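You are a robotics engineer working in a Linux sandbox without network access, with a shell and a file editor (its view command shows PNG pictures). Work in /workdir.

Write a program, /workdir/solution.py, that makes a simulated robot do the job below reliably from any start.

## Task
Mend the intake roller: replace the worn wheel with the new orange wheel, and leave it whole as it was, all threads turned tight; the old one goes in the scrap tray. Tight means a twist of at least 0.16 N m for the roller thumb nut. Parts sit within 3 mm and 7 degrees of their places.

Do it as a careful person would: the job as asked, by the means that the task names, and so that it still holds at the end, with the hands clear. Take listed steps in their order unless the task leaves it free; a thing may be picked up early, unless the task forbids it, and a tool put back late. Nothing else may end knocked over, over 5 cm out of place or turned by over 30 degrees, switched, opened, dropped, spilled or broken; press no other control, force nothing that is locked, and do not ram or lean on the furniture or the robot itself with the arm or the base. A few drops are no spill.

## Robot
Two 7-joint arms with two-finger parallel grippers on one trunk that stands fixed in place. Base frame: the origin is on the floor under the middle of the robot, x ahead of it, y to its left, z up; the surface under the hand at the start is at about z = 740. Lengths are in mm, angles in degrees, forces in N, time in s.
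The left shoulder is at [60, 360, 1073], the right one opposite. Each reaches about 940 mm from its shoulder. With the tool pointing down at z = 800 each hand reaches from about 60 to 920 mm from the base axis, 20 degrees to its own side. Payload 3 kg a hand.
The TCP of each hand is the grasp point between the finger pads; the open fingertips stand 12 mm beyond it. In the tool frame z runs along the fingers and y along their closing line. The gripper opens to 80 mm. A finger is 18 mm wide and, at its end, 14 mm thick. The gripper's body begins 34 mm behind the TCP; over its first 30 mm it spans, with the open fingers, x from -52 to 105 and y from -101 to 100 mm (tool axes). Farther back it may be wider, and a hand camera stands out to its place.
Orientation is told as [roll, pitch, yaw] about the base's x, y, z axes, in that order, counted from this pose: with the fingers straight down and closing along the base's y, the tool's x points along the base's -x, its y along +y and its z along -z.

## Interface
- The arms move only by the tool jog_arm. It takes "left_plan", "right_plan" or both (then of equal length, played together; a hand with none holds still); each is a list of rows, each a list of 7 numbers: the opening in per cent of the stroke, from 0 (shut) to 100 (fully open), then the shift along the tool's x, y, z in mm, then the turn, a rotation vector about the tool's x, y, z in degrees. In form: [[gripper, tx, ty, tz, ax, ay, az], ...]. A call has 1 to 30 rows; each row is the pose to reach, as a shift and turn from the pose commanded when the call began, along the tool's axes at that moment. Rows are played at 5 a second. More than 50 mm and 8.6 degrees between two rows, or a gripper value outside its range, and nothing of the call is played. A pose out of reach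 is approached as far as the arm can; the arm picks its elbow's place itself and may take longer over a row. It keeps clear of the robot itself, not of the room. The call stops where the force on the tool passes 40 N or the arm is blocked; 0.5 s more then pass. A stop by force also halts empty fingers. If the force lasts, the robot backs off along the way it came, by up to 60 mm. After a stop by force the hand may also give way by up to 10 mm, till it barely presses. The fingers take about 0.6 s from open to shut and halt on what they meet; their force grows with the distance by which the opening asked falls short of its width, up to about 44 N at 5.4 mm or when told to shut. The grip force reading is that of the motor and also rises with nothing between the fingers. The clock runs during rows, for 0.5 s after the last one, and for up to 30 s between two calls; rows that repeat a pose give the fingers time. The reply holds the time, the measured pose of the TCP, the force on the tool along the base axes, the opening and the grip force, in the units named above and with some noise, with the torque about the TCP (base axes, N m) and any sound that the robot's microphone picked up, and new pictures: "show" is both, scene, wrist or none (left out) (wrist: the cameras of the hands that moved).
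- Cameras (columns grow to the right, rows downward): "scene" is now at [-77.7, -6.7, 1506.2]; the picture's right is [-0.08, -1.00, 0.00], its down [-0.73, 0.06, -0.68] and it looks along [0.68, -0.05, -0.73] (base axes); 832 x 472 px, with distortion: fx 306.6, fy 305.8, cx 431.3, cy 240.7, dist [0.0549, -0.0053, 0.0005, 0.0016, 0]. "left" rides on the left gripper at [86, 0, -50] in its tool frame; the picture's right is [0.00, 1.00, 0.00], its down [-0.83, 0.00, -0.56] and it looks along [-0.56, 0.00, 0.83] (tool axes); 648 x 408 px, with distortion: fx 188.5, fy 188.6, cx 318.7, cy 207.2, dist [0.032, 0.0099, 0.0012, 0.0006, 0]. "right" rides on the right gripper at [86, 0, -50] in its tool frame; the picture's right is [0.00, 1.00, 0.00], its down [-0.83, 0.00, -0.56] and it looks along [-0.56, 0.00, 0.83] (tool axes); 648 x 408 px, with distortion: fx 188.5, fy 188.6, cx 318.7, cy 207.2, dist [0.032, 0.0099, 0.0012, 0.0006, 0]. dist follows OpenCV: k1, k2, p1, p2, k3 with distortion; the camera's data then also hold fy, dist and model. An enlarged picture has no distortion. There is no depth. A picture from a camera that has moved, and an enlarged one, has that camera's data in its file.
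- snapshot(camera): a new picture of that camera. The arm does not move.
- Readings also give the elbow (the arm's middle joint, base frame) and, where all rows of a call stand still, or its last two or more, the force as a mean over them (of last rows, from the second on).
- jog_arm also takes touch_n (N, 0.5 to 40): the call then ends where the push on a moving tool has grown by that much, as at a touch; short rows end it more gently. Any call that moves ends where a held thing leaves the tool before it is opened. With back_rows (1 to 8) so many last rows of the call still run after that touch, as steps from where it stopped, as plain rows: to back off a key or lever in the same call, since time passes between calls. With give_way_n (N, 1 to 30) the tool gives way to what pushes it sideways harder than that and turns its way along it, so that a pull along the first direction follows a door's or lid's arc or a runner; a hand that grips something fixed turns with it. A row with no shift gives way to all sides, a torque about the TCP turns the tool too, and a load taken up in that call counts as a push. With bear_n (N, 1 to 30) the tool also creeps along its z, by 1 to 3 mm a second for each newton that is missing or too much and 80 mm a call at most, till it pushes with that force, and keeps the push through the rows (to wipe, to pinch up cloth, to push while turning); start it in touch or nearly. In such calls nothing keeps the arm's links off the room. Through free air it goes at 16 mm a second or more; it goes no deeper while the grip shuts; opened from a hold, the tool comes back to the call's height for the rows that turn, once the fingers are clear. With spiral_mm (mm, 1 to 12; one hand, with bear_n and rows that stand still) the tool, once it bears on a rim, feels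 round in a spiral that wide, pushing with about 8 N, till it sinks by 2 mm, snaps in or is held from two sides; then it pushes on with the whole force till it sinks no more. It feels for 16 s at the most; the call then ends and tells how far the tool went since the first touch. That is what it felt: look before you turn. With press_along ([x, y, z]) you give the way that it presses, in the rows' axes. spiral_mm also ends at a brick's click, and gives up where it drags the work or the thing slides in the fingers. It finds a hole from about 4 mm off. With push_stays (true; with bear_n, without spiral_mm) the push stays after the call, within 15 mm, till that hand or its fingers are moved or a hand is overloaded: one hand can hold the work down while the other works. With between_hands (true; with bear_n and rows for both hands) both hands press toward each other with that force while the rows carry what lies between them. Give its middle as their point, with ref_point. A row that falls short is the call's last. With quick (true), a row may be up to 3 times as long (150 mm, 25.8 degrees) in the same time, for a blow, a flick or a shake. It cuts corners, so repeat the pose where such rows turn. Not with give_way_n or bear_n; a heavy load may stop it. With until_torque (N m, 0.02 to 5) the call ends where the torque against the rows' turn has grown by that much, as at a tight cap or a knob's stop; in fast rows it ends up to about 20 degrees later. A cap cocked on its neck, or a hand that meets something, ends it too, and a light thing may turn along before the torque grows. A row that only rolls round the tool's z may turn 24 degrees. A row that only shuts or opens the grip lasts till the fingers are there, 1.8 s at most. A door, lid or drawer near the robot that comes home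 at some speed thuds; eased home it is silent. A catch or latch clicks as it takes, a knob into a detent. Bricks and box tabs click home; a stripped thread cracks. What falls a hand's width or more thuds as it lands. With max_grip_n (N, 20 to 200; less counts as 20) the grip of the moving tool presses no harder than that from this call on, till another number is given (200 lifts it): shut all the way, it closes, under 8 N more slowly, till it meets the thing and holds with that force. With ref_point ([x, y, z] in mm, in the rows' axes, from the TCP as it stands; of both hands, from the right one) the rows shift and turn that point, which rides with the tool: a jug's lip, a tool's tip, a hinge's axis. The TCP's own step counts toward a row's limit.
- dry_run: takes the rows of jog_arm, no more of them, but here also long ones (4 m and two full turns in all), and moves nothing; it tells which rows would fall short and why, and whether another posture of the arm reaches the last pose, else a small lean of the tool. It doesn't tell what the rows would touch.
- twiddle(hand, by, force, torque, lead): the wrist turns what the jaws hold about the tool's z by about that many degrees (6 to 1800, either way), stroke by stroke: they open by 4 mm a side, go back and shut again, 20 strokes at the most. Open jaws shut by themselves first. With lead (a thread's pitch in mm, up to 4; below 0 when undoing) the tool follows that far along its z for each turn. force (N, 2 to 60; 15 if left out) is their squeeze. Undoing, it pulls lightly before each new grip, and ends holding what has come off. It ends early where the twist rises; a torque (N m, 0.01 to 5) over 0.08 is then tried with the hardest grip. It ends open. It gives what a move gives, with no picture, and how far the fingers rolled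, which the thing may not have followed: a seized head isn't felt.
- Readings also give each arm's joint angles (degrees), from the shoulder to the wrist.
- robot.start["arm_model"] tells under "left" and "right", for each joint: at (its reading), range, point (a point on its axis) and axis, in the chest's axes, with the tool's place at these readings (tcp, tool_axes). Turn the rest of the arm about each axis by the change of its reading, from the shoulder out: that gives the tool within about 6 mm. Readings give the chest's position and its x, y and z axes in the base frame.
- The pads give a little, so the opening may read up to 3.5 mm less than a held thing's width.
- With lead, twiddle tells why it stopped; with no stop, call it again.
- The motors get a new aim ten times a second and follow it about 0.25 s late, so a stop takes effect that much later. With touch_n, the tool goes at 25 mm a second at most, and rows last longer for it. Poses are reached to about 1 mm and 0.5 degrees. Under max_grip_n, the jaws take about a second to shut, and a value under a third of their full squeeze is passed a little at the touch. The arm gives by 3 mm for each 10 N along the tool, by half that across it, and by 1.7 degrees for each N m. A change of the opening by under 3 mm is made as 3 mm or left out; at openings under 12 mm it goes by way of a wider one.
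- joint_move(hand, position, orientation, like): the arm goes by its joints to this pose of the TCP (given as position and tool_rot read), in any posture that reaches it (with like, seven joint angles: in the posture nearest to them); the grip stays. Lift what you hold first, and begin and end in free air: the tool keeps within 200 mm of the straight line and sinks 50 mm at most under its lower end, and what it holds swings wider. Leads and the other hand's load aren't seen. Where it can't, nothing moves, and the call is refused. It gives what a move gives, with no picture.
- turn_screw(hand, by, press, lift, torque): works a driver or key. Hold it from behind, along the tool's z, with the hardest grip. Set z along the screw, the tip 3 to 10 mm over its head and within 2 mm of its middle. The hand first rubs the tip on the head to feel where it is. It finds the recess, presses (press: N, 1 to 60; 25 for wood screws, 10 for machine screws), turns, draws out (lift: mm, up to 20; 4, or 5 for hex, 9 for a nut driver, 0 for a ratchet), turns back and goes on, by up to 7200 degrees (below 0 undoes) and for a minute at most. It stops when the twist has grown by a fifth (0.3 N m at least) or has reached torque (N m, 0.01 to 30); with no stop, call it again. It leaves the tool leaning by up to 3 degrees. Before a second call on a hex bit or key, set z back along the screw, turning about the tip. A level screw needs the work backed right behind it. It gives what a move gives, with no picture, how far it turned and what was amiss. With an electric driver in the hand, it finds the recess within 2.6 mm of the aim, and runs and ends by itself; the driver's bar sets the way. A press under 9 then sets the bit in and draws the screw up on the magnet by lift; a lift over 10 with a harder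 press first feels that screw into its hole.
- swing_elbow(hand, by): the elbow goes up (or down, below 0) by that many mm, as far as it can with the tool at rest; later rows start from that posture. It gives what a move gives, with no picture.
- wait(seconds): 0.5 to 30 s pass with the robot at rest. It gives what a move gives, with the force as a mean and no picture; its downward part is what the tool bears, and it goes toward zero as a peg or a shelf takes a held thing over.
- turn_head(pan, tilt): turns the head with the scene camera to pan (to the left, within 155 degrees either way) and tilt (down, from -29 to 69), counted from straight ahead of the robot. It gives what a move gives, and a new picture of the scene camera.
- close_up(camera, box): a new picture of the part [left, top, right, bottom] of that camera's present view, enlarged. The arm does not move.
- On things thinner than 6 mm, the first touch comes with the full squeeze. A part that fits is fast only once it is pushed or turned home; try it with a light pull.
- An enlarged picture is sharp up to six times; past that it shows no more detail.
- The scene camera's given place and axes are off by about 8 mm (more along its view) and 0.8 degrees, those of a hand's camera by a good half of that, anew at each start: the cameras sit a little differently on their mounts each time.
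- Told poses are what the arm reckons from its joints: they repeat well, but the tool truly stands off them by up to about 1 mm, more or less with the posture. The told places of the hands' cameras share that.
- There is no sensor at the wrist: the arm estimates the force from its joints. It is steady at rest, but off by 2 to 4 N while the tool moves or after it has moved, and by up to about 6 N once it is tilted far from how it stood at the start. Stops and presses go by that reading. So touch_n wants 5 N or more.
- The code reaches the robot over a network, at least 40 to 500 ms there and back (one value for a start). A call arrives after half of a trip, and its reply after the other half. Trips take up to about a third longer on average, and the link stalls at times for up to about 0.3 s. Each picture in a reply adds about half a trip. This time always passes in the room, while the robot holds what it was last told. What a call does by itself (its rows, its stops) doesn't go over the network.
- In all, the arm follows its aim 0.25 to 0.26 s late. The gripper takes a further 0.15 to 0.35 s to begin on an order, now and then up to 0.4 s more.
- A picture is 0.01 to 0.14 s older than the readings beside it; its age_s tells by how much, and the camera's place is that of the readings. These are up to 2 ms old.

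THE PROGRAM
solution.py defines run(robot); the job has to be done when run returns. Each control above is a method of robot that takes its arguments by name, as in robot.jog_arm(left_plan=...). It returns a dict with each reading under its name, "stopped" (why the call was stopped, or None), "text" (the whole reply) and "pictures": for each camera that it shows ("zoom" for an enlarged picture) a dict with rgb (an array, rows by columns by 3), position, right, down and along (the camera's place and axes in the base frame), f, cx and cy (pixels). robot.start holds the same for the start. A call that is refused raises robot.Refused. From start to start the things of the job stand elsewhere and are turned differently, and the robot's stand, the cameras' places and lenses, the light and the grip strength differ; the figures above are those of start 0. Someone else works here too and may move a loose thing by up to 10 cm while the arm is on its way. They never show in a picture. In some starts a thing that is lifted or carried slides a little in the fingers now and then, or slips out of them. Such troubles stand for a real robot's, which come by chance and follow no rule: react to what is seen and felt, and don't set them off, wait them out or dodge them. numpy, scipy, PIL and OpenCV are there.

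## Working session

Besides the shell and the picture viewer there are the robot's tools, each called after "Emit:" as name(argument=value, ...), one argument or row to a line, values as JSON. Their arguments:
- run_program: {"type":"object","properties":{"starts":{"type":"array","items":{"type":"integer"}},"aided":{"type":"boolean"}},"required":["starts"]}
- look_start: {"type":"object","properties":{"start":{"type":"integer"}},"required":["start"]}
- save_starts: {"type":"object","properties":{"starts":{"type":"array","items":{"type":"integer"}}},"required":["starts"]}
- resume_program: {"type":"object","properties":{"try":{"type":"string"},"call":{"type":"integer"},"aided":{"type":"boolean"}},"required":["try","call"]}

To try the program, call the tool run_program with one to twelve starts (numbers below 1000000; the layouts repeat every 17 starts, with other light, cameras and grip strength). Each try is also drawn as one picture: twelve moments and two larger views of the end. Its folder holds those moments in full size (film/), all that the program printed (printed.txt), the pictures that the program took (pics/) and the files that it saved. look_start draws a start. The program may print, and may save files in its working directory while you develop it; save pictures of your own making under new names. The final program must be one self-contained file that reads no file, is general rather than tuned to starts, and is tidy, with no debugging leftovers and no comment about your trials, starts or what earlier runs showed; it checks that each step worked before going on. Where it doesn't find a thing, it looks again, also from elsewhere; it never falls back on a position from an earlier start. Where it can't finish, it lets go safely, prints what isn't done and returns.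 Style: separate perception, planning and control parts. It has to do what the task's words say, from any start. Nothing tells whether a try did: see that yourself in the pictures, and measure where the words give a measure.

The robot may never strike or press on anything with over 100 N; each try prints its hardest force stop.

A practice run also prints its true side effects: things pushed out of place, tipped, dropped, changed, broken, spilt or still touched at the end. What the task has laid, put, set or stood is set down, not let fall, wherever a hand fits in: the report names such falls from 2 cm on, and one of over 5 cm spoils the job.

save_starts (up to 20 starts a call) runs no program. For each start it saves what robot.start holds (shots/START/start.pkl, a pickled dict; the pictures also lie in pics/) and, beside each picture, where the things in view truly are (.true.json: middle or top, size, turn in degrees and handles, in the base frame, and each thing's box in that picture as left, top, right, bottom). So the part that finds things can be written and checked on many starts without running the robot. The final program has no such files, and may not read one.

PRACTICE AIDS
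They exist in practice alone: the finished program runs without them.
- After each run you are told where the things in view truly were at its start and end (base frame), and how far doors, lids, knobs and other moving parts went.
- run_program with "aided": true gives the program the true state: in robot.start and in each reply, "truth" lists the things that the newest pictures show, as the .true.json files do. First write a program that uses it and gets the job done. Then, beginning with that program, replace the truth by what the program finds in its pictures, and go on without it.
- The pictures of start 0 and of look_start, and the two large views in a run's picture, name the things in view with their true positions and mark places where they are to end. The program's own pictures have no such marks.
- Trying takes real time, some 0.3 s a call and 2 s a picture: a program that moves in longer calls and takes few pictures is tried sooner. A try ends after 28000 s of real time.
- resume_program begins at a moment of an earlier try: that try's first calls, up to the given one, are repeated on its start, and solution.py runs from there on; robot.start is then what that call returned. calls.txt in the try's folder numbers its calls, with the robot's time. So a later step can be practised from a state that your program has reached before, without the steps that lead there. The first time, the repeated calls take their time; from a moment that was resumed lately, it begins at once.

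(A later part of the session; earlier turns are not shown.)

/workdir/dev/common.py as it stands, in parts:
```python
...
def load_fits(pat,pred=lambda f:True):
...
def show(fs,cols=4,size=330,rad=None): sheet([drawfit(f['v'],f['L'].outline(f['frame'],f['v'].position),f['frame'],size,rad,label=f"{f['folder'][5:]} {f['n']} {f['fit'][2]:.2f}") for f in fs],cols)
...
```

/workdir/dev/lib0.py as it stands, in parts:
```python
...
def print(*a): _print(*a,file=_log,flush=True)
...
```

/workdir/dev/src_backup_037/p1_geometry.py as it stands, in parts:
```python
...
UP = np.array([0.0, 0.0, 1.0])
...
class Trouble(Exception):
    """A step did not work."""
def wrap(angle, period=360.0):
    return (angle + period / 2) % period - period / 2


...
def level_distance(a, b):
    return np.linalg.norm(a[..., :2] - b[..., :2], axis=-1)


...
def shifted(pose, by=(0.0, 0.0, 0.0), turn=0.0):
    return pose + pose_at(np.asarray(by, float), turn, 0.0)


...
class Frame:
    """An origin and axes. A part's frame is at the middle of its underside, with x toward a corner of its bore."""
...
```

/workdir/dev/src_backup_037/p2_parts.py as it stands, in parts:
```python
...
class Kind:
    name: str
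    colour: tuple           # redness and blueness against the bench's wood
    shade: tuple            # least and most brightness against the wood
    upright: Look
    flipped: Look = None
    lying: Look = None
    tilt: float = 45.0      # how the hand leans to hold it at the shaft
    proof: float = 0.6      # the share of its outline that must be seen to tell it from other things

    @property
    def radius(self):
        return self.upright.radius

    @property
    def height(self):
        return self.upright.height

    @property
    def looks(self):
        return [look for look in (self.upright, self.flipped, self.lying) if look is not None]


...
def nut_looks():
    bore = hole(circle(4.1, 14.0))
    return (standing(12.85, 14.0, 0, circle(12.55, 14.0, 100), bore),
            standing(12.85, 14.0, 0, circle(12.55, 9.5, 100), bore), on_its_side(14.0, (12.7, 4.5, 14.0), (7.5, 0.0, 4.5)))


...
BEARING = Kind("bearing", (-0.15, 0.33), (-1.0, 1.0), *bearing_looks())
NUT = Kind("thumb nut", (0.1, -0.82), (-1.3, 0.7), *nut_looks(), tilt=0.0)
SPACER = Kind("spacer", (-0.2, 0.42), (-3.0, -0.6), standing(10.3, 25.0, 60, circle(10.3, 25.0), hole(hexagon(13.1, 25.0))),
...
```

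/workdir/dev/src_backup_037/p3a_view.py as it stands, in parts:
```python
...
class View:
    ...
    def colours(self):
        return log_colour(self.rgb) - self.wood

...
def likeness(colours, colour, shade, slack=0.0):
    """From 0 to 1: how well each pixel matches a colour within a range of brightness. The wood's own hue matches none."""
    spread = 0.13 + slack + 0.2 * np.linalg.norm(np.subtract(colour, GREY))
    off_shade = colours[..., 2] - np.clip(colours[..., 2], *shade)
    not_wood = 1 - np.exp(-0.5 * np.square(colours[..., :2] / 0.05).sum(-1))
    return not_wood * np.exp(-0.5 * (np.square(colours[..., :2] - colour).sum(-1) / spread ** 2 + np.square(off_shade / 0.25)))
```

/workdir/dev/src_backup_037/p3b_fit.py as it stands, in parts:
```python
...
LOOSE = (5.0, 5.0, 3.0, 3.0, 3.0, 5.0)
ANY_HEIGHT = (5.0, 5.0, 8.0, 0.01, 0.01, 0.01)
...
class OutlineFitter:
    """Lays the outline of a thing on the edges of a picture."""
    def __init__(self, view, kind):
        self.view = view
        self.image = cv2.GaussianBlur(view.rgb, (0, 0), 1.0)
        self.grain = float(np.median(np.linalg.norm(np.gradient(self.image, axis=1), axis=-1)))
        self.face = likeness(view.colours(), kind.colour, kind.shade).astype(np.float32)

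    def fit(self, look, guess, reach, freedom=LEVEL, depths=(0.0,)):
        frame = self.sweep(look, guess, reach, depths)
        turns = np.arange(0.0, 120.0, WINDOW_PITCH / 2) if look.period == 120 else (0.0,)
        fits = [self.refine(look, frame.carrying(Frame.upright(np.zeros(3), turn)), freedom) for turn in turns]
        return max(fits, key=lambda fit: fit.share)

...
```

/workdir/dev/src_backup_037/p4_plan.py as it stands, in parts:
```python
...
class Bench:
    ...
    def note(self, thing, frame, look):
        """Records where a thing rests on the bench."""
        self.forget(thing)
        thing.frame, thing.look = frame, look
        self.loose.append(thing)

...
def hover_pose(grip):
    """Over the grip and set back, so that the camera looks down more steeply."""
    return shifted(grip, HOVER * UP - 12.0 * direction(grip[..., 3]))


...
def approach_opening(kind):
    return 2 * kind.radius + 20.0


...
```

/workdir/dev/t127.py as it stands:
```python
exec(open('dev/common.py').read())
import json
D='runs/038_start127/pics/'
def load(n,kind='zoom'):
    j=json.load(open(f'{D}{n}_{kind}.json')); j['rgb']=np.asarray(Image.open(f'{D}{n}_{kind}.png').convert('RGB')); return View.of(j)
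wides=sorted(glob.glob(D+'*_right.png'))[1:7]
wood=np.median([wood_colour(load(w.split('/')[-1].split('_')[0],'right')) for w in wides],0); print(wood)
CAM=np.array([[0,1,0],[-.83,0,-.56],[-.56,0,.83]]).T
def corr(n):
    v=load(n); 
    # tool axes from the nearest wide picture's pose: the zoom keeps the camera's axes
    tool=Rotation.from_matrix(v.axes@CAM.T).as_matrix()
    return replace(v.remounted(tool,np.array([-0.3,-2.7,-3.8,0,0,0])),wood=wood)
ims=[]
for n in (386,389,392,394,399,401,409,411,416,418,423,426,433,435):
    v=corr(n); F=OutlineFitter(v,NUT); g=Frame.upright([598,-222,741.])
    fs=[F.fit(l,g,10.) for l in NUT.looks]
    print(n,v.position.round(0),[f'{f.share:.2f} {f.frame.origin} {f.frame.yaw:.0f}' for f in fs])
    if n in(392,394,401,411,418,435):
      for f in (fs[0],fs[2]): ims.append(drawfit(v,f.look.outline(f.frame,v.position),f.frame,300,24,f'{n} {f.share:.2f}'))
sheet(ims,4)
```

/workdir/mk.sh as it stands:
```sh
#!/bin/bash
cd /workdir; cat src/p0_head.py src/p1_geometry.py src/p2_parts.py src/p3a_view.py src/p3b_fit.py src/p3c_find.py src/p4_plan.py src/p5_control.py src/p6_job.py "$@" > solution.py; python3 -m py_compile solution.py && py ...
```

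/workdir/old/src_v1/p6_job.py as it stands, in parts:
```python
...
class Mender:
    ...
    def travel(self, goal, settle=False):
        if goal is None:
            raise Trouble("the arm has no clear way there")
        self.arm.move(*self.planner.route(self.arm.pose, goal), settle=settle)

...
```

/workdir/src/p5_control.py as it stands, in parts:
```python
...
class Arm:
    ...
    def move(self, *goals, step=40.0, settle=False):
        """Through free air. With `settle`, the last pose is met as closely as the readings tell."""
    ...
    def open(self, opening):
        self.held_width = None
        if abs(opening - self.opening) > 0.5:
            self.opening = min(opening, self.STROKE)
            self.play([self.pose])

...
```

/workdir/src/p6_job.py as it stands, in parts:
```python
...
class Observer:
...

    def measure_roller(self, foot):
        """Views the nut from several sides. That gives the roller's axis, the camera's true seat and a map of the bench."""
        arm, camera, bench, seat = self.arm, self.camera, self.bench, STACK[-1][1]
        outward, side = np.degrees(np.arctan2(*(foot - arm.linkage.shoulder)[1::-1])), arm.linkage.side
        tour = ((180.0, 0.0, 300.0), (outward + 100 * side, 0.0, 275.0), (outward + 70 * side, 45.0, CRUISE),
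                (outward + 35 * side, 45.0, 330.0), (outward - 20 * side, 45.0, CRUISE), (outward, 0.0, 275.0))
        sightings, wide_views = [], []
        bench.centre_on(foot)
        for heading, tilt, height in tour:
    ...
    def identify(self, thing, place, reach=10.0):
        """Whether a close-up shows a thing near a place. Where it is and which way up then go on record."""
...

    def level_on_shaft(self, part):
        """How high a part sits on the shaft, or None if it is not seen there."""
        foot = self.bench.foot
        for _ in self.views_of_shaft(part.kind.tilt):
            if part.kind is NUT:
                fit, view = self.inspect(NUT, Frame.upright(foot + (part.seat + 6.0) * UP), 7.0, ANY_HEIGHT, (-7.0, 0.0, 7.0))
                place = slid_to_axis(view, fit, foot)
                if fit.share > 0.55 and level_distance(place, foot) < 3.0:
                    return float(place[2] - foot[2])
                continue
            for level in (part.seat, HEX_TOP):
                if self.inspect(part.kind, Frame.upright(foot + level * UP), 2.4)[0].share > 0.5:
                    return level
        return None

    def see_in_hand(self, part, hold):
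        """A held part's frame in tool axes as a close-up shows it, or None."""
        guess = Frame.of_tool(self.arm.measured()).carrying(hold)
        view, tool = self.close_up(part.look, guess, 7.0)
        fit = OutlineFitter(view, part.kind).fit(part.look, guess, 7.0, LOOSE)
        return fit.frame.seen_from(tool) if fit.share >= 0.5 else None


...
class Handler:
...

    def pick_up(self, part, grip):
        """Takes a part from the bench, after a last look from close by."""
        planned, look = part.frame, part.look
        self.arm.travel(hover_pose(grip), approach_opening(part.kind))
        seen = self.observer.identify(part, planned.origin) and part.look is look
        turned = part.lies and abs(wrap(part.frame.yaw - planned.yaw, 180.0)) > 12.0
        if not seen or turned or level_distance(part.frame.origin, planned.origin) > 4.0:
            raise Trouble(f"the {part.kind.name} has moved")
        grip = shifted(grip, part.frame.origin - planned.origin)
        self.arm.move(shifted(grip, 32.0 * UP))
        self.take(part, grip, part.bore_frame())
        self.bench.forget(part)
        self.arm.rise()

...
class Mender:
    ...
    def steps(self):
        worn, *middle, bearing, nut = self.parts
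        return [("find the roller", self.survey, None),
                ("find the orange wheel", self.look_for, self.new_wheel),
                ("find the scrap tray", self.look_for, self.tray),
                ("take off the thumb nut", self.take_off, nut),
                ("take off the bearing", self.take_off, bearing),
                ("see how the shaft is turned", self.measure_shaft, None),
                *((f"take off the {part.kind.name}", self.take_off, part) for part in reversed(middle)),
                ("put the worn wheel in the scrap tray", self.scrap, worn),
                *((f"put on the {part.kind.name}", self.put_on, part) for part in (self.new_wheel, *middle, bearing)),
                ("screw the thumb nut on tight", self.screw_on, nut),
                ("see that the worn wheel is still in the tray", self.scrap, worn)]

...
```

View /workdir/view/m.png

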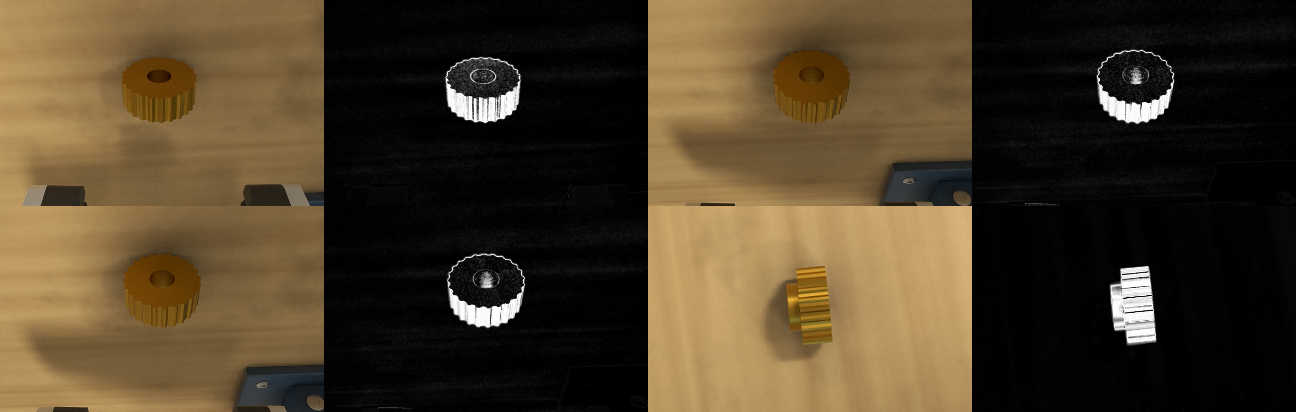

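```bash
cd /workdir && sed -n 1,175p src/p4_plan.py; cat src/p3c_find.py
```

```text
# ---------------------------------------------------------------- planning: the record of the bench

CRUISE = 255.0      # height of the TCP over the bench at which a held part clears the shaft
CLUTTER_TOP = 48.0  # bounds for what is not part of the job: small things, and leaflets that lean back
LEAFLET_TOP, LEAFLET_SLOPE = 275.0, 2.2
WORK_REACH = 480.0  # how far from the roller things are looked for


@dataclass(eq=False)
class Thing:
    kind: Kind
    seat: float = 0.0       # the height of its underside over the bench when it is home on the shaft
    level: float = 0.0      # the same height as it is now, while it is on the shaft
    yaw: float = 0.0        # how it was turned there
    frame: Frame = None     # its last known place off the shaft
    look: Look = None       # which way up it rests
    fell: bool = False      # then `look` is in doubt till it is examined

    def __post_init__(self):
        self.level, self.look = self.seat, self.kind.upright

    @property
    def lies(self):
        return self.look is self.kind.lying

    def bore_frame(self):
        """The frame of the part itself, with z along its bore even if it lies."""
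        if not self.lies:
            return self.frame
        return Frame(self.frame.place(np.array([-self.kind.height, 0.0, self.look.height]) / 2), self.frame.axes[:, [1, 2, 0]])


class Bench:
    """What stands where, as far as it has been seen. `foot` is on the bench's top under the shaft."""
    CELL, REACH = 5.0, 600.0

    def __init__(self, stack):
        self.stack, self.loose = list(stack), []
        self.centre_on(np.array([650.0, 0.0, BENCH_HEIGHT]))

    def centre_on(self, foot):
        self.foot, self.grid = foot, level_grid(foot, self.REACH, self.CELL)
        self.bare, self.once_bare, self.overlooked, self.tall, self.table = np.zeros((5, *self.grid.shape[:2]), bool)

    def add_view(self, bare):
        """Whatever hides the wood up to the end of sight may be tall. Behind the roller, so may all that joins it sideways."""
        self.bare |= bare
        self.once_bare |= bare
        labels, _ = ndimage.label(ndimage.binary_opening(self.bare))
        wood = labels == np.bincount(labels[labels > 0], minlength=1).argmax()
        offset = self.grid - self.foot
        distance = np.linalg.norm(offset, axis=-1)
        sector = (np.degrees(np.arctan2(offset[..., 1], offset[..., 0])) % 360 // 3).astype(int)
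        sight = np.array(ndimage.maximum(distance * wood, sector, np.arange(120)))
        self.table = self.grid[..., 0] > np.percentile(self.grid[wood][:, 0], 0.5)
        hiding = ndimage.binary_opening(self.table & (distance > np.maximum(sight[sector], 120.0)), iterations=4)
        self.tall = ndimage.binary_propagation(hiding, np.ones((1, 3)), hiding | ~wood & (offset[..., 0] > 100.0))

    def refresh(self, bare, visible):
        self.bare[visible] = bare[visible]
        self.once_bare |= self.bare

    def block(self, place):
        self.bare &= level_distance(self.grid, place) > 20.0

    def overlook(self, place):
        """Takes the clutter round a place to be flat. Returns whether that is new."""
        known = self.look_up(self.overlooked, place)
        self.overlooked |= level_distance(self.grid, place) < 130.0
        return not known

    def note(self, thing, frame, look):
        """Records where a thing rests on the bench."""
        self.forget(thing)
        thing.frame, thing.look = frame, look
        self.loose.append(thing)

    def forget(self, thing):
        """The thing is no longer where it was."""
        if thing in self.stack:
            self.stack.remove(thing)
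        if thing in self.loose:
            self.loose.remove(thing)
            self.bare |= self.footprint(thing)

    def mount(self, part, level):
        self.forget(part)
        part.level, part.look, part.fell = level, part.kind.upright, False
        self.stack.append(part)

    def footprint(self, thing):
        """The cells where a thing may hide the wood."""
        return self.distance_to(thing, self.grid) < 0.8 * thing.look.height + 8.0

    def distance_to(self, thing, points):
        """Level distance from the edge of a loose thing; below zero inside the tray."""
        if thing.kind is TRAY:
            beyond = np.abs((points - thing.frame.origin) @ thing.frame.axes)[..., :2] - TRAY.radius
            return np.linalg.norm(beyond.clip(0), axis=-1) + beyond.max(-1).clip(None, 0)
        return (level_distance(points, thing.frame.origin) - thing.look.radius).clip(0)

    def gap_to(self, thing, points):
        """The same, but to the tray's wall from either side."""
        return (np.abs(self.distance_to(thing, points) + TRAY_WALL / 2) - TRAY_WALL / 2).clip(0)

    def in_tray(self, places):
        return np.any([self.distance_to(thing, places) < -8.0 for thing in self.loose if thing.kind is TRAY], 0)

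    def support(self, kind, place):
        """The height of what a thing rests on at a place."""
        return self.foot[2] + TRAY_FLOOR * (kind is not TRAY and self.in_tray(place))

    def behind_roller(self, eye, points):
        """Which points the roller hides from a camera."""
        hidden = np.zeros(points.shape[:-1], bool)
        for radius, height in ((58.0, 30.0), (28.0, 90.0), (28.0, 125.0), (28.0, 165.0), (18.0, 210.0)):
            share = (eye[2] - self.foot[2] - height) / (eye[2] - points[..., 2:])
            hidden |= level_distance(eye + share * (points - eye), self.foot) < radius
        return hidden

    def may_be(self, thing, places):
        """Where a thing could rest, going by what else is known."""
        free = self.look_up(self.table & ~ndimage.binary_erosion(self.tall, iterations=4), places)
        for other in self.loose:
            if other is not thing and TRAY not in (thing.kind, other.kind):
                free &= self.distance_to(other, places) > 5.0
        return free & (level_distance(places, self.foot) < WORK_REACH)

    def was_free(self, places):
        """Where no foreign thing stood: on bench that was seen bare, and in the tray."""
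        return self.look_up(ndimage.binary_dilation(ndimage.binary_opening(self.once_bare), iterations=2), places) | self.in_tray(places)

    def clutter(self):
        known = ndimage.binary_closing(self.bare) | (level_distance(self.grid, self.foot) < 90.0)
        for thing in self.loose:
            known |= self.footprint(thing)
        return self.table & ~known

    def distance_map(self, cells):
        if not cells.any():
            return np.full(cells.shape, np.inf)
        return np.maximum(ndimage.distance_transform_edt(~cells) - 0.5, 0) * self.CELL

    def look_up(self, chart, points):
        index = np.rint((points - self.grid[0, 0])[..., :2] / self.CELL).astype(int).clip(0, len(chart) - 1)
        return chart[index[..., 0], index[..., 1]]

    def obstacles(self, ignore=None):
        """A function that gives the gap between balls and the surroundings, with or without the roller."""
        from_tall, from_clutter = self.distance_map(self.tall), self.distance_map(self.clutter() & ~self.overlooked)
        roller = [(55.0, 8.0), (32.0, 32.0), (25.4, 92.5), (10.5, 117.2), (7.3, HEX_TOP), (4.0, STUD_TOP)]
        roller += [(part.kind.radius, part.level + part.kind.height) for part in self.stack]

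        def gaps(centres, radii, with_roller):
            height = centres[..., 2] - self.foot[2]
            leaning_back = (height[..., None] - CLUTTER_TOP).clip(0) / LEAFLET_SLOPE * direction(0.0)
            prisms = [(self.look_up(from_tall, centres - leaning_back), LEAFLET_TOP),
                      (self.look_up(from_clutter, centres), CLUTTER_TOP)]
            prisms += [(self.gap_to(thing, centres), thing.look.height) for thing in self.loose if thing is not ignore]
            from_axis = np.where(with_roller[:, None], level_distance(centres, self.foot), np.inf)
            prisms += [((from_axis - radius).clip(0), top) for radius, top in roller]
            nearest = np.min([np.hypot(level, (height - top).clip(0)) for level, top in prisms], 0)
            return (nearest - radii).min(-1)
        return gaps

    def room(self, part, places):
        """How much bare bench a part would have round it at these places."""
        room = np.minimum(self.look_up(self.distance_map(self.clutter() | ~self.table), places),
                          level_distance(places, self.foot) - 55.0)
        for other in self.loose:
            if other is not part:
                room = np.minimum(room, self.gap_to(other, places))
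        return room - part.kind.radius


# ---------------------------------------------------------------- perception: finding things

def peaks_of(score, grid, least, apart):
    """The grid points where the score peaks above `least`, best first."""
    tops = (score == ndimage.maximum_filter(score, apart)) & (score > least)
    return list(grid[tops][np.argsort(-score[tops])])


def spot_roller(view, bench_height):
    """Places on the bench where the roller's colours line up one above the other."""
    colours = view.colours()
    grid = level_grid(np.array([650.0, 0.0, bench_height]), 600.0, 5.0)
    bands = ((BLUE, (-2.0, 0.4), 6, 38), (GREEN_WHEEL.colour, GREEN_WHEEL.shade, 88, 20),
             (GREEN_WHEEL.colour, GREEN_WHEEL.shade, 163, 20), (NUT.colour, NUT.shade, 212, 6))
    score = np.ones(grid.shape[:2])
    for colour, shade, height, half_width in bands:
        match = ndimage.maximum_filter(likeness(colours, colour, shade), 2)
        score *= np.mean([view.sample(match, grid + [0, side * half_width, height]) for side in (-1, 1)], 0)
    return peaks_of(score ** (1 / len(bands)), grid, 0.35, 15)


def hidden_by_hand(view, tool, opening, points):
    """Which points the camera's own hand hides."""
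    fingers, body, _ = hand_balls(opening)
    rays = points - view.position
    rays /= np.linalg.norm(rays, axis=-1, keepdims=True)
    hidden = rays @ (tool.axes @ [0.23, 0.0, 0.97]) < 0.0
    for ball in np.concatenate([fingers, body[body[:, 2] > -50]]):
        to_ball = tool.place(ball[:3]) - view.position
        hidden |= rays @ to_ball > np.sqrt(to_ball @ to_ball - (ball[3] + 7.0) ** 2)
    return hidden


def spot_kind(view, kind, grid, visible):
    """Places of a level grid where a patch of the kind's colour and size stands out. Small dark things take on the wood's hue."""
    cell, colours = grid[1, 0, 0] - grid[0, 0, 0], view.colours()
    match = view.sample(likeness(colours, kind.colour, kind.shade, 0.25 * (-0.3 - colours[..., 2]).clip(0, 0.8)), grid) * visible
    reach = np.linalg.norm(level_grid(np.zeros(3), 1.4 * kind.radius + 14, cell), axis=-1)
    inside, around = reach <= kind.radius, (reach > 1.4 * kind.radius + 4) & (reach <= 1.4 * kind.radius + 14)
    kernel = (inside / inside.sum() - around / around.sum()).astype(np.float32)
    score = cv2.filter2D(match, -1, kernel, borderType=cv2.BORDER_CONSTANT)
    return peaks_of(score, grid, 0.18, int(2 * kind.radius / cell))


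def bare_wood(view, grid):
    """Which points of a grid on the bench show plain wood."""
    colours = cv2.GaussianBlur(view.colours(), (0, 0), 0.8)
    steps = np.hypot(*np.gradient(colours[..., 2]))
    plain = (np.abs(colours[..., 0]) < 0.1) & (np.abs(colours[..., 1] - 0.01) < 0.19) & (steps < 0.075) & (colours[..., 2] > -1.2)
    return view.sample(plain, grid) > 0.5


def slid_to_height(view, fit, z):
    """The fit's frame, slid along the line of sight till its underside is at a known height."""
    seen = fit.frame.place(fit.look.outline(fit.frame, view.position)[:, 0].mean(0))
    ray = seen - view.position
    return Frame.upright(fit.frame.origin + ray * (z - fit.frame.origin[2]) / ray[2], fit.frame.yaw)


def slid_to_axis(view, fit, foot):
    """The fit's origin, slid along a slanting line of sight till it is nearest to an upright axis."""
    ray = fit.frame.place(fit.look.height * UP) - view.position
    return fit.frame.origin + ray * ((foot - fit.frame.origin)[:2] @ ray[:2]) / (ray[:2] @ ray[:2])


def sifted_hold(hold, seen, height, eye):
    """How far a held part has shifted and tipped, and its new frame. Small changes that a picture tells poorly are left out."""
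    top = hold.place(height * UP)
    shift, sight = seen.place(height * UP) - top, unit(top - eye)
    if abs(shift @ sight) < 5.0:
        shift -= (shift @ sight) * sight
    change = seen.seen_from(hold)
    axes = seen.axes if change.lean >= 5.0 else hold.carrying(Frame.upright(np.zeros(3), change.yaw)).axes
    return float(np.linalg.norm(shift)), change.lean, Frame(top + shift - height * axes[:, 2], axes)
```

```bash
cd /workdir && python3 - <<'E'
def sub(path,a,b):
    s=open(path).read(); assert s.count(a)==1,(path,a,s.count(a)); open(path,'w').write(s.replace(a,b))
sub('src/p2_parts.py','''    proof: float = 0.6      # the share of its outline that must be seen to tell it from other things
''','''    proof: float = 0.6      # the share of its outline that must be seen to tell it from other things
    sheens: tuple = ()      # further colours, where a polished face mirrors the bench
''')
sub('src/p2_parts.py','''*nut_looks(), tilt=0.0)''','''*nut_looks(), tilt=0.0, sheens=((0.28, -1.6),))''')
sub('src/p3b_fit.py','''        self.face = likeness(view.colours(), kind.colour, kind.shade).astype(np.float32)
''','''        colours = view.colours()
        self.face = np.max([likeness(colours, colour, kind.shade) for colour in (kind.colour, *kind.sheens)], 0).astype(np.float32)
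''')
sub('src/p4_plan.py','''    fell: bool = False      # then `look` is in doubt till it is examined
''','''    fell: bool = False      # then `look` is in doubt till it is examined
    missed_at: np.ndarray = None    # where the last look before a grip did not show it
''')
sub('src/p6_job.py','''    def pick_up(self, part, grip):
        """Takes a part from the bench, after a last look from close by."""
        planned, look = part.frame, part.look
        self.arm.travel(hover_pose(grip), approach_opening(part.kind))
        seen = self.observer.identify(part, planned.origin) and part.look is look
        turned = part.lies and abs(wrap(part.frame.yaw - planned.yaw, 180.0)) > 12.0
        if not seen or turned or level_distance(part.frame.origin, planned.origin) > 4.0:
            raise Trouble(f"the {part.kind.name} has moved")
        grip = shifted(grip, part.frame.origin - planned.origin)
        self.arm.move(shifted(grip, 32.0 * UP))
''','''    def last_look(self, part):
        """How far off its recorded place a part shows from close by. Where that look fails though the part
        has been found there afresh, the fingers are left to tell."""
        planned, look, missed_at = part.frame, part.look, part.missed_at
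        part.missed_at = None
        seen = self.observer.identify(part, planned.origin) and part.look is look
        turned = part.lies and abs(wrap(part.frame.yaw - planned.yaw, 180.0)) > 12.0
        if not seen or turned or level_distance(part.frame.origin, planned.origin) > 4.0:
            if missed_at is None or level_distance(missed_at, planned.origin) > 4.0:
                part.missed_at = planned.origin
                raise Trouble(f"the {part.kind.name} has moved")
            self.bench.note(part, planned, look)
        return part.frame.origin - planned.origin

    def pick_up(self, part, grip):
        self.arm.travel(hover_pose(grip), approach_opening(part.kind))
        grip = shifted(grip, self.last_look(part))
        self.arm.move(shifted(grip, 32.0 * UP))
''')
E
python3 dev/t127.py | cut -c1-200; grep -B3 'has moved' runs/03[27]_start*/log.txt | grep -v ' plan \| pick ' | cut -c6-150 | head -70
```

```text
[ 0.22 -0.42  4.91]
386 [ 613. -247. 1096.] ['0.39 [ 597.09 -221.01  738.82] 0', '0.43 [ 593.18 -221.06  740.37] 0', '0.96 [ 598.8  -221.35  744.96] 177']
389 [ 560. -298.  926.] ['0.42 [ 596.14 -218.52  740.21] 0', '0.41 [ 599.28 -215.96  740.35] 0', '0.98 [ 598.34 -220.96  742.24] 177']
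392 [ 597. -244. 1096.] ['0.38 [ 595.23 -221.    740.36] 0', '0.42 [ 595.57 -220.82  733.55] 0', '0.81 [ 598.58 -221.09  738.95] 177']
394 [ 524. -220.  855.] ['0.47 [ 593.35 -221.69  744.98] -0', '0.52 [ 604.83 -221.75  739.25] 0', '0.96 [ 598.   -221.89  742.24] 177']
399 [ 581. -209. 1094.] ['0.41 [ 595.45 -222.81  732.57] 0', '0.47 [ 595.5  -222.87  734.9 ] 0', '0.88 [ 598.64 -222.48  736.29] 177']
401 [ 524. -222.  854.] ['0.39 [ 593.77 -221.65  744.25] -0', '0.49 [ 602.67 -220.52  742.25] -0', '0.94 [ 597.98 -221.21  742.23] 177']
409 [ 589. -244. 1095.] ['0.39 [ 595.54 -221.51  738.52] 0', '0.40 [ 594.05 -220.89  738.34] 0', '0.84 [ 598.66 -221.77  738.73] 177']
411 [ 515. -222.  831.] ['0.61 [ 591.63 -221.15  741.39] -0', '0.55 [ 591.79 -221.29  745.85] -0', '0.96 [ 593.67 -221.05  741.26] -3']
416 [ 580. -210. 1096.] ['0.44 [ 593.52 -222.61  737.  ] 0', '0.45 [ 593.99 -222.61  735.86] 0', '0.85 [ 598.75 -222.35  736.53] 177']
418 [ 516. -220.  830.] ['0.64 [ 592.3  -221.25  740.22] 0', '0.57 [ 592.27 -221.27  744.83] -0', '0.96 [ 593.73 -221.22  740.75] -4']
423 [ 581. -210. 1096.] ['0.41 [ 593.48 -222.61  736.49] 0', '0.45 [ 595.5  -222.64  735.62] 0', '0.84 [ 598.73 -222.34  736.19] 177']
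426 [ 517. -222.  831.] ['0.56 [ 592.48 -221.07  739.81] 0', '0.53 [ 592.68 -221.24  744.47] -0', '0.96 [ 593.58 -221.14  740.86] -3']
433 [ 590. -245. 1097.] ['0.39 [ 593.81 -220.78  734.41] 0', '0.39 [ 593.72 -220.41  737.82] 0', '0.88 [ 598.47 -221.64  745.42] 177']
435 [ 517. -219.  831.] ['0.61 [ 592.8  -221.46  740.16] 0', '0.56 [ 592.82 -221.44  744.68] -0', '0.94 [ 593.44 -221.43  741.35] -3']
032_start102/log.txt-[298] t=457.7    identify bearing 0 [394.5 -18.  740.2] yaw -20.8 lean 0.0 share 0.06 
032_start102/log.txt-[298] t=457.7    identify bearing 1 [390.4 -19.6 740.7] yaw -19.4 lean 0.0 share 0.07 
032_start102/log.txt-[298] t=457.7    identify bearing 2 [393.  -17.5 741.3] yaw -44.2 lean 0.0 share 0.09 
032_start102/log.txt:[298] t=457.7 TROUBLE the bearing has moved pick_up <- fetch <- bring_to_stud <- put_on

032_start111/log.txt-[248] t=430.8    identify spacer 0 [574.8 -13.3 740.6] yaw 20.0 lean 0.0 share 0.00 
032_start111/log.txt-[248] t=430.8    identify spacer 1 [573.2  -4.5 740.6] yaw 88.0 lean 0.0 share 0.00 
032_start111/log.txt:[248] t=430.8 TROUBLE the spacer has moved pick_up <- fetch <- bring_to_stud <- put_on

037_start112/log.txt-[228] t=343.9    identify spacer 0 [484.5  76.2 741.8] yaw 28.0 lean 0.0 share 0.00 
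037_start112/log.txt-[228] t=343.9    identify spacer 1 [485.3  79.4 741.8] yaw -4.0 lean 0.0 share 0.00 
037_start112/log.txt:[228] t=343.9 TROUBLE the spacer has moved pick_up <- fetch <- bring_to_stud <- put_on

037_start113/log.txt-[231] t=326.4    identify spacer 0 [427.8  65.4 740.9] yaw -12.0 lean 0.0 share 0.00 
037_start113/log.txt-[231] t=326.4    identify spacer 1 [423.8  67.8 740.9] yaw 84.0 lean 0.0 share 0.00 
037_start113/log.txt:[231] t=326.4 TROUBLE the spacer has moved pick_up <- fetch <- bring_to_stud <- put_on

037_start117/log.txt-[204] t=341.7    identify orange wheel 0 [513.3 -73.8 740.9] yaw -28.0 lean 0.0 share 0.02 
037_start117/log.txt-[204] t=341.7    identify orange wheel 1 [512.2 -72.9 740.8] yaw 56.0 lean 0.0 share 0.02 
037_start117/log.txt-[204] t=341.7    identify orange wheel 2 [514.9 -73.4 740.9] yaw -50.1 lean 0.0 share 0.06 
037_start117/log.txt:[204] t=341.7 TROUBLE the orange wheel has moved pick_up <- fetch <- bring_to_stud <- put_on
```

```bash
cd /workdir && sed -i 's/turned = part.lies and abs(wrap(part.frame.yaw - planned.yaw, 180.0)) > 12.0/turned = part.lies and abs(wrap(part.frame.yaw - planned.yaw, part.look.period)) > 12.0/' src/p6_job.py && nproc && cat > dev/reg_nut.py <<'E'
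exec(open('dev/common.py').read())
from multiprocessing import Pool
OLD=replace(NUT,sheens=())
def job(folder):
    out=[]
    for f in load_fits(folder,lambda f:f['kind']=='thumb nut'):
        g=Frame(*f['guess']); tag=f['tag']
        args={'measure_roller':(10.,ANY_HEIGHT,np.arange(-16.,17.,8.)),'level_on_shaft':(7.,ANY_HEIGHT,(-7.,0.,7.)),'see_in_hand':(7.,LOOSE)}.get(tag,(10.,))
        if tag=='measure_roller' and f['n']>12: continue
        a=OutlineFitter(f['v'],OLD).fit(f['L'],g,*args); b=OutlineFitter(f['v'],NUT).fit(f['L'],g,*args)
        out.append((folder[5:],f['n'],tag,f['look'],a.share,b.share,float(np.linalg.norm((a.frame.origin-b.frame.origin)[:2])),float(abs(a.frame.origin-b.frame.origin)[2])))
    return out
if __name__=='__main__':
    fl=sorted(glob.glob('runs/02[5-9]_*')+glob.glob('runs/03[0-7]_*'))
    with Pool(4) as p: R=sum(p.map(job,fl,1),[])
    pickle.dump(R,open('dev/reg_nut.pkl','wb'))
    for tag in sorted({r[2] for r in R}):
        for name,sel in (('pos',lambda r:r[4]>=.55),('neg',lambda r:r[4]<.55)):
            S=[r for r in R if r[2]==tag and sel(r)]
            if S: A=np.array([r[4:] for r in S]); print(tag,name,len(S),'old mean/min/max',A[:,0].mean().round(2),A[:,0].min().round(2),A[:,0].max().round(2),'new',A[:,1].mean().round(2),A[:,1].min().round(2),A[:,1].max().round(2),'shift p95/max',np.percentile(A[:,2],95).round(2),A[:,2].max().round(2))
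    for r in R:
        if abs(r[4]-r[5])>.12 and max(r[4:6])>.55: print(r[:4],np.round(r[4:],2))
E
OMP_NUM_THREADS=1 timeout 560 python3 dev/reg_nut.py
```

```text
2
identify pos 205 old mean/min/max 0.84 0.55 0.99 new 0.84 0.51 0.99 shift p95/max 0.25 8.44
identify neg 268 old mean/min/max 0.24 0.0 0.55 new 0.25 0.0 0.57 shift p95/max 9.88 20.8
level_on_shaft pos 51 old mean/min/max 0.88 0.61 0.99 new 0.87 0.61 1.0 shift p95/max 0.29 0.33
level_on_shaft neg 16 old mean/min/max 0.07 0.0 0.53 new 0.07 0.0 0.57 shift p95/max 2.14 2.67
measure_roller pos 100 old mean/min/max 0.87 0.57 1.0 new 0.87 0.53 1.0 shift p95/max 0.19 1.24
measure_roller neg 15 old mean/min/max 0.15 0.08 0.45 new 0.15 0.08 0.44 shift p95/max 0.74 1.16
see_in_hand pos 103 old mean/min/max 0.94 0.61 0.99 new 0.94 0.61 0.99 shift p95/max 0.21 0.46
see_in_hand neg 2 old mean/min/max 0.17 0.01 0.32 new 0.17 0.01 0.32 shift p95/max 0.26 0.28
('028_start6', 468, 'identify', 2) [0.8  0.98 0.79 2.86]
('028_start6', 547, 'identify', 2) [0.83 0.95 0.28 0.37]
```

```bash
cd /workdir && cat > dev/t2.py <<'E'
exec(open('dev/common.py').read())
R=pickle.load(open('dev/reg_nut.pkl','rb'))
S=[r for r in R if r[2] in('level_on_shaft','measure_roller') and .4<r[5]<.7]
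for r in S: print(r[:4],np.round(r[4:],2))
fs=[]
for r in S[:12]:
    fs+=load_fits('runs/'+r[0],lambda f:f['n']==r[1] and f['kind']=='thumb nut')[:1]
show(fs,4,300,26)
E
python3 dev/t2.py
```

```text
('026_start1', 4, 'measure_roller', 0) [0.45 0.44 1.16 1.4 ]
('027_start15', 11, 'measure_roller', 0) [0.67 0.67 0.   0.  ]
('028_start13', 561, 'level_on_shaft', 0) [0.61 0.61 0.   0.  ]
('029_start19', 445, 'level_on_shaft', 0) [0.67 0.66 0.05 0.05]
('032_start108', 4, 'measure_roller', 0) [0.57 0.53 1.24 1.18]
('032_start108', 395, 'level_on_shaft', 0) [0.61 0.61 0.   0.  ]
('035_start104', 146, 'level_on_shaft', 0) [0.53 0.57 1.97 1.69]
('036_start13', 142, 'level_on_shaft', 0) [0.49 0.51 2.67 2.57]
```

View /workdir/view/m.png

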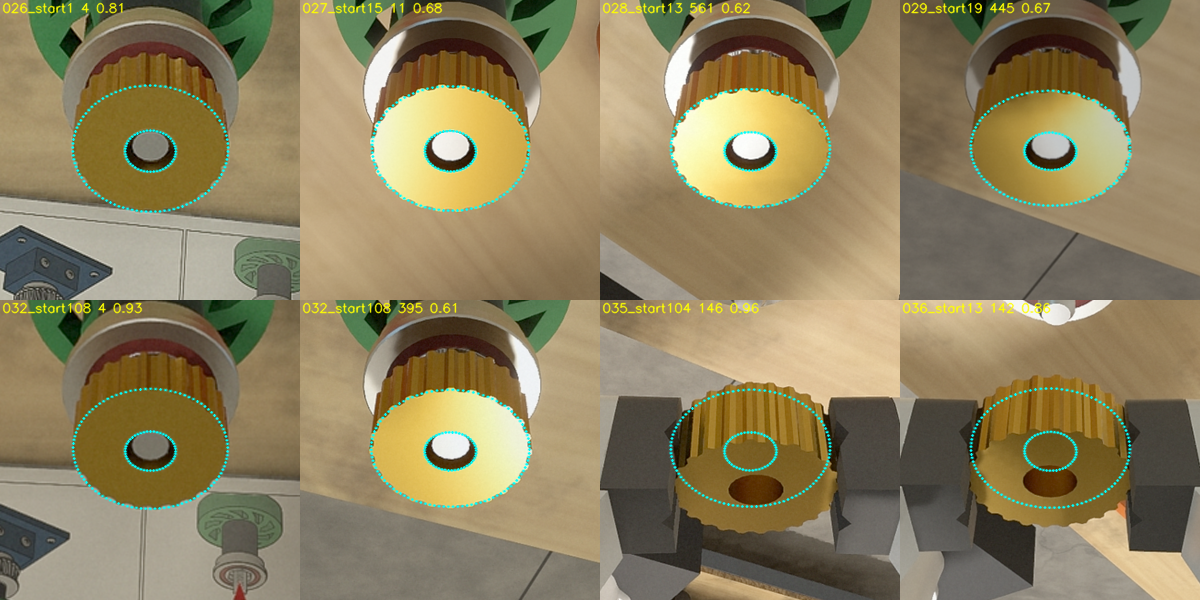

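```bash
cd /workdir && cat dev/restore.py dev/resume.py; ls runs/039_start127/state*; grep STEP runs/039_start127/log.txt | tail -3; sed -n 328,342p runs/038_start127/calls.txt
```

```text
# ======== restoring a recorded moment (development only)
import pickle, re
def restore(robot, folder, call, reading=None):
    st=pickle.load(open(f'{folder}/state{call}.pkl','rb'))
    m=Mender(robot); allt=[*m.parts,m.new_wheel,m.tray]; b=m.bench
    for t,d in zip(allt,st['things']):
        for k,v in d.items():
            if k=='kind': continue
            setattr(t,k,t.kind.looks[v] if k=='look' else (v and Frame(*v)) if k=='frame' else v)
    b.centre_on(st['bench']['foot']); vars(b).update(st['bench']); b.stack=[allt[i] for i in st['stack']]; b.loose=[allt[i] for i in st['loose']]
    if st['main']!=m.main.arm.name: m.main,m.helper=m.helper,m.main
    m.laid_in_tray=st['laid']
    for h in (m.main,m.helper):
        a=st['arms'][h.arm.name]; h.arm.pose,h.arm.opening=a['pose'],a['opening']; h.observer.camera.mount,h.observer.camera.wood=a['mount'],a['wood']
        if reading: h.arm.reading=reading
    return m
def arm_at(m,folder,call):
    for h in (m.main,m.helper):
        ls=[l for l in open(folder+'/moves.txt') if int(l.split()[0])<=call and l.split()[2]==h.arm.name]
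        if not ls: continue
        v=[eval(x) for x in re.findall(r'\[[-\d., ]+\]',ls[-1])]; n=h.arm.name
        h.arm.reading={n+'_position':v[-5],n+'_tool_rot':v[-4],n+'_joint angles':v[-1],n+'_opening':80.0}; h.arm.pose=h.arm.measured()

def _run(robot):
    folder=_CFG['folder']; now=robot.start; robot.start=pickle.load(open(folder+'/start.pkl','rb'))
    m=restore(robot,folder,_CFG['state'],now)
    for h in (m.main,m.helper): h.arm.pose=h.arm.measured(); h.arm.opening=min(80.,h.arm.width)
    exec(_CFG.get('prep',''))
    steps=m.steps()
    for name,step,thing in steps[_CFG['first']:_CFG.get('last',99)]:
        try: m.attempt(step,*[thing]*(thing is not None))
        except Trouble as t: m.leave_safely(); print('Stopped',t,name); return
    print('mended')
runs/039_start127/state0.pkl
runs/039_start127/state115.pkl
runs/039_start127/state128.pkl
runs/039_start127/state130.pkl
runs/039_start127/state145.pkl
runs/039_start127/state160.pkl
runs/039_start127/state174.pkl
runs/039_start127/state197.pkl
runs/039_start127/state232.pkl
runs/039_start127/state253.pkl
runs/039_start127/state277.pkl
runs/039_start127/state29.pkl
runs/039_start127/state302.pkl
runs/039_start127/state327.pkl
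runs/039_start127/state34.pkl
runs/039_start127/state408.pkl
runs/039_start127/state44.pkl
[302] t=457.2 STEP put_on bearing
[327] t=491.8 STEP screw_on thumb nut
[408] t=617.4 STEP scrap worn wheel
328 490.3 s jog_arm
329 491.9 s jog_arm
330 493.1 s jog_arm
331 494.9 s jog_arm
332 497.1 s jog_arm
333 497.1 s close_up
334 504.7 s jog_arm
335 506.0 s jog_arm
336 506.1 s close_up
337 511.4 s jog_arm
338 511.5 s close_up
339 513.4 s jog_arm
340 513.5 s snapshot
341 513.7 s close_up
342 514.5 s close_up
```

```bash
cd /workdir && echo "dict(folder='/workdir/runs/039_start127',state=327,first=15,last=99,prep='m.bench.forget(m.parts[-1]); m.parts[-1].fell=True')" > dev/cfg.txt && ./mk.sh dev/harness.py dev/restore.py dev/resume.py
```

```text
(no output)
```

Emit:
resume_program(
  try="038_start127",
  call=339,
)

```text
start 127: the program ran to its end; ended at 738 s after 145 calls; force stops 0; side effects: none; picture: runs/040_start127/film.png
truly, at the start (base frame, mm): roller pulley middle [705.0, -130.0, 787.0], turned -90.0 degrees; roller spacer middle [705.0, -130.0, 807.0], turned -90.0 degrees; green wheel middle [705.0, -130.0, 826.0], turned -90.0 degrees; roller spacer middle [705.0, -130.0, 845.0], turned -90.0 degrees; orange wheel middle [841.0, -120.0, 746.0], turned 159.0 degrees; roller spacer middle [705.0, -130.0, 882.0], turned -90.0 degrees; green wheel middle [705.0, -130.0, 901.0], turned -90.0 degrees; roller spacer middle [705.0, -130.0, 920.0], turned -90.0 degrees; roller bearing middle [705.0, -130.0, 937.0], turned -90.0 degrees; roller thumb nut middle [705.0, -130.0, 950.0], turned -90.0 degrees; worn wheel middle [705.0, -130.0, 864.0], turned -90.0 degrees; rol scrap top [645.0, 5.0, 744.0], turned -78.0 degrees
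truly, at the end (base frame, mm): roller pulley middle [705.0, -130.0, 787.0], turned -90.0 degrees; roller spacer middle [705.0, -130.0, 807.0], turned -90.0 degrees; green wheel middle [705.0, -130.0, 826.0], turned -90.0 degrees; orange wheel middle [705.0, -130.0, 863.0], turned 150.0 degrees; green wheel middle [705.0, -130.0, 901.0], turned -90.0 degrees; roller spacer middle [705.0, -130.0, 920.0], turned -90.0 degrees; roller bearing middle [705.0, -130.0, 937.0], turned -89.0 degrees; roller thumb nut middle [705.0, -130.0, 950.0], turned 177.0 degrees; worn wheel middle [645.0, 5.0, 750.0], turned -111.0 degrees; rol scrap top [648.0, 3.0, 744.0], turned -78.0 degrees; scrap tray middle [648.0, 3.0, 754.0], turned -78.0 degrees; shim tin middle [595.0, 175.0, 749.0], turned -102.0 degrees; fuse pack middle [705.0, 175.0, 749.0], turned -4.0 degrees; green spares carton right side middle [650.0, 257.0, 741.0], turned to 0.0 degrees (shut 90.0, open 0.0); green spares carton right front ear middle [565.0, 257.0, 741.0], turned to -0.0 degrees (shut 90.0, open 0.0); green spares carton right back ear middle [733.0, 257.0, 741.0], turned to 0.0 degrees (shut 90.0, open 0.0)
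truly, parts that move: green spares carton right front ear turns from 90 (shut) to 0 (open) degrees: -0 at the start, -0 to -0 on the way, -0 at the end; green spares carton right side turns from 90 (shut) to 0 (open) degrees: 0 at the start, 0 to 0 on the way, 0 at the end; green spares carton right back ear turns from 90 (shut) to 0 (open) degrees: 0 at the start, 0 to 0 on the way, 0 at the end
mended
```

```bash
cd /workdir && grep -v 'share 0\.[0-4]\| plan ' runs/040_start127/log.txt | cut -c1-150 | head -50; echo "dict(drops=2,p=0.07,seed=11)" > dev/cfg.txt && ./mk.sh dev/harness.py
```

```text
[0] t=0 STEP screw_on thumb nut
[6] t=524.2    level thumb nut None
[11] t=526.5    identify thumb nut 2 [ 598.2 -222.3  737.9] yaw 176.8 lean 0.0 share 0.84 
[13] t=532.3    identify thumb nut 2 [ 597.6 -222.1  742.8] yaw 176.7 lean 0.0 share 0.99 
[13] t=532.3    identify thumb nut 0 [ 595.7 -222.1  742.5] yaw -0.0 lean 0.0 share 0.52 
[13] t=532.3    identify thumb nut 1 [ 599.8 -221.2  739.8] yaw 0.0 lean 0.0 share 0.59 
[16] t=536.6    identify thumb nut 2 [ 598.5 -222.3  736.3] yaw 176.8 lean 0.0 share 0.80 
[16] t=536.6 NOTE shift right thumb nut
[16] t=536.6    pick right thumb nut [ 598.3 -222.1  754.7  176.8    0.     0. ]
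[18] t=541.2    identify thumb nut 2 [ 597.6 -221.6  742. ] yaw 176.5 lean 0.0 share 0.90 
[20] t=544.7    felt False [-1.1 -1.3 -0.2]
[24] t=555.8    felt True [-1.5 -0.5  8. ]
[27] t=558.1    identify thumb nut 2 [ 583.9 -129.1  740.8] yaw 176.8 lean 0.0 share 0.95 
[27] t=558.1    identify thumb nut 1 [ 588.1 -128.5  741.4] yaw 0.0 lean 0.0 share 0.53 
[29] t=560.6    identify thumb nut 2 [ 584.  -129.1  741.4] yaw 176.6 lean 0.0 share 0.98 
[29] t=560.6    identify thumb nut 0 [ 583.5 -129.2  738.9] yaw 0.0 lean 0.0 share 0.59 
[29] t=560.6    identify thumb nut 1 [ 586.8 -129.1  737.7] yaw 0.0 lean 0.0 share 0.59 
[32] t=564.6    identify thumb nut 2 [ 584.5 -129.4  735.9] yaw 177.1 lean 0.0 share 0.81 
[32] t=564.6 NOTE shift right thumb nut
[32] t=564.6    pick right thumb nut [ 587.1 -129.4  756.7  177.1  -16.     0. ]
[34] t=569.4    identify thumb nut 2 [ 583.7 -128.6  741.5] yaw 176.9 lean 0.0 share 0.96 
[36] t=572.9    felt False [ 0.2 -0.2 -0. ]
[40] t=584.8    felt True [-0.2 -0.5 10.3]
[43] t=587.1    identify thumb nut 0 [ 617.6 -226.2  741.4] yaw -0.0 lean 0.0 share 0.84 
[43] t=587.1    identify thumb nut 1 [ 617.5 -226.   744.1] yaw -0.0 lean 0.0 share 0.75 
[45] t=592.1    identify thumb nut 0 [ 617.  -225.6  743. ] yaw -0.0 lean 0.0 share 0.87 
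[45] t=592.1    identify thumb nut 1 [ 616.4 -224.1  746.3] yaw -0.0 lean 0.0 share 0.53 
[45] t=592.1    identify thumb nut 2 [ 618.  -229.2  739.6] yaw 106.5 lean 0.0 share 0.52 
[48] t=596.6    identify thumb nut 0 [ 617.1 -227.3  743.6] yaw -0.0 lean 0.0 share 0.89 
[48] t=596.6    pick right thumb nut [ 617.7 -227.3  754.7  177.1    0.     0. ]
[50] t=599.6    identify thumb nut 0 [ 616.4 -226.1  741.3] yaw -0.0 lean 0.0 share 0.83 
[52] t=602.5    felt False [0.6 0.9 0.1]
[58] t=615.4    see_in_hand thumb nut 0 [ 702.5 -132.3  980.4] yaw -143.9 lean 1.1 share 0.97 
[58] t=615.4    hold shift 0.8 lean 0.9 raw [-1.6 -0.7  1.6]
[61] t=619.2    felt True [0.3 1.4 1.8]
[111] t=703.2    TEXT stopped in row 6 (right hand): the torque grew by the amount asked; the commanded pose is now the measured one
[120] t=714.6 NOTE twist 0.13
[125] t=719.5    TEXT stopped in row 2 (right hand): the torque grew by the amount asked; the commanded pose is now the measured one
[136] t=731.8 NOTE twist 0.25
[139] t=734.1    level_on_shaft thumb nut 0 [ 704.  -130.3  943.6] yaw 0.0 lean 0.0 share 0.98 
[139] t=734.1    level thumb nut 202.5
[139] t=734.1 STEP scrap worn wheel
[142] t=736.2    identify scrap tray 0 [645.9   3.9 738.9] yaw 11.9 lean 0.0 share 0.99 
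[145] t=737.5    identify worn wheel 0 [643.8   5.3 742.4] yaw 9.3 lean 0.0 share 1.00 
[145] t=737.5 END
```

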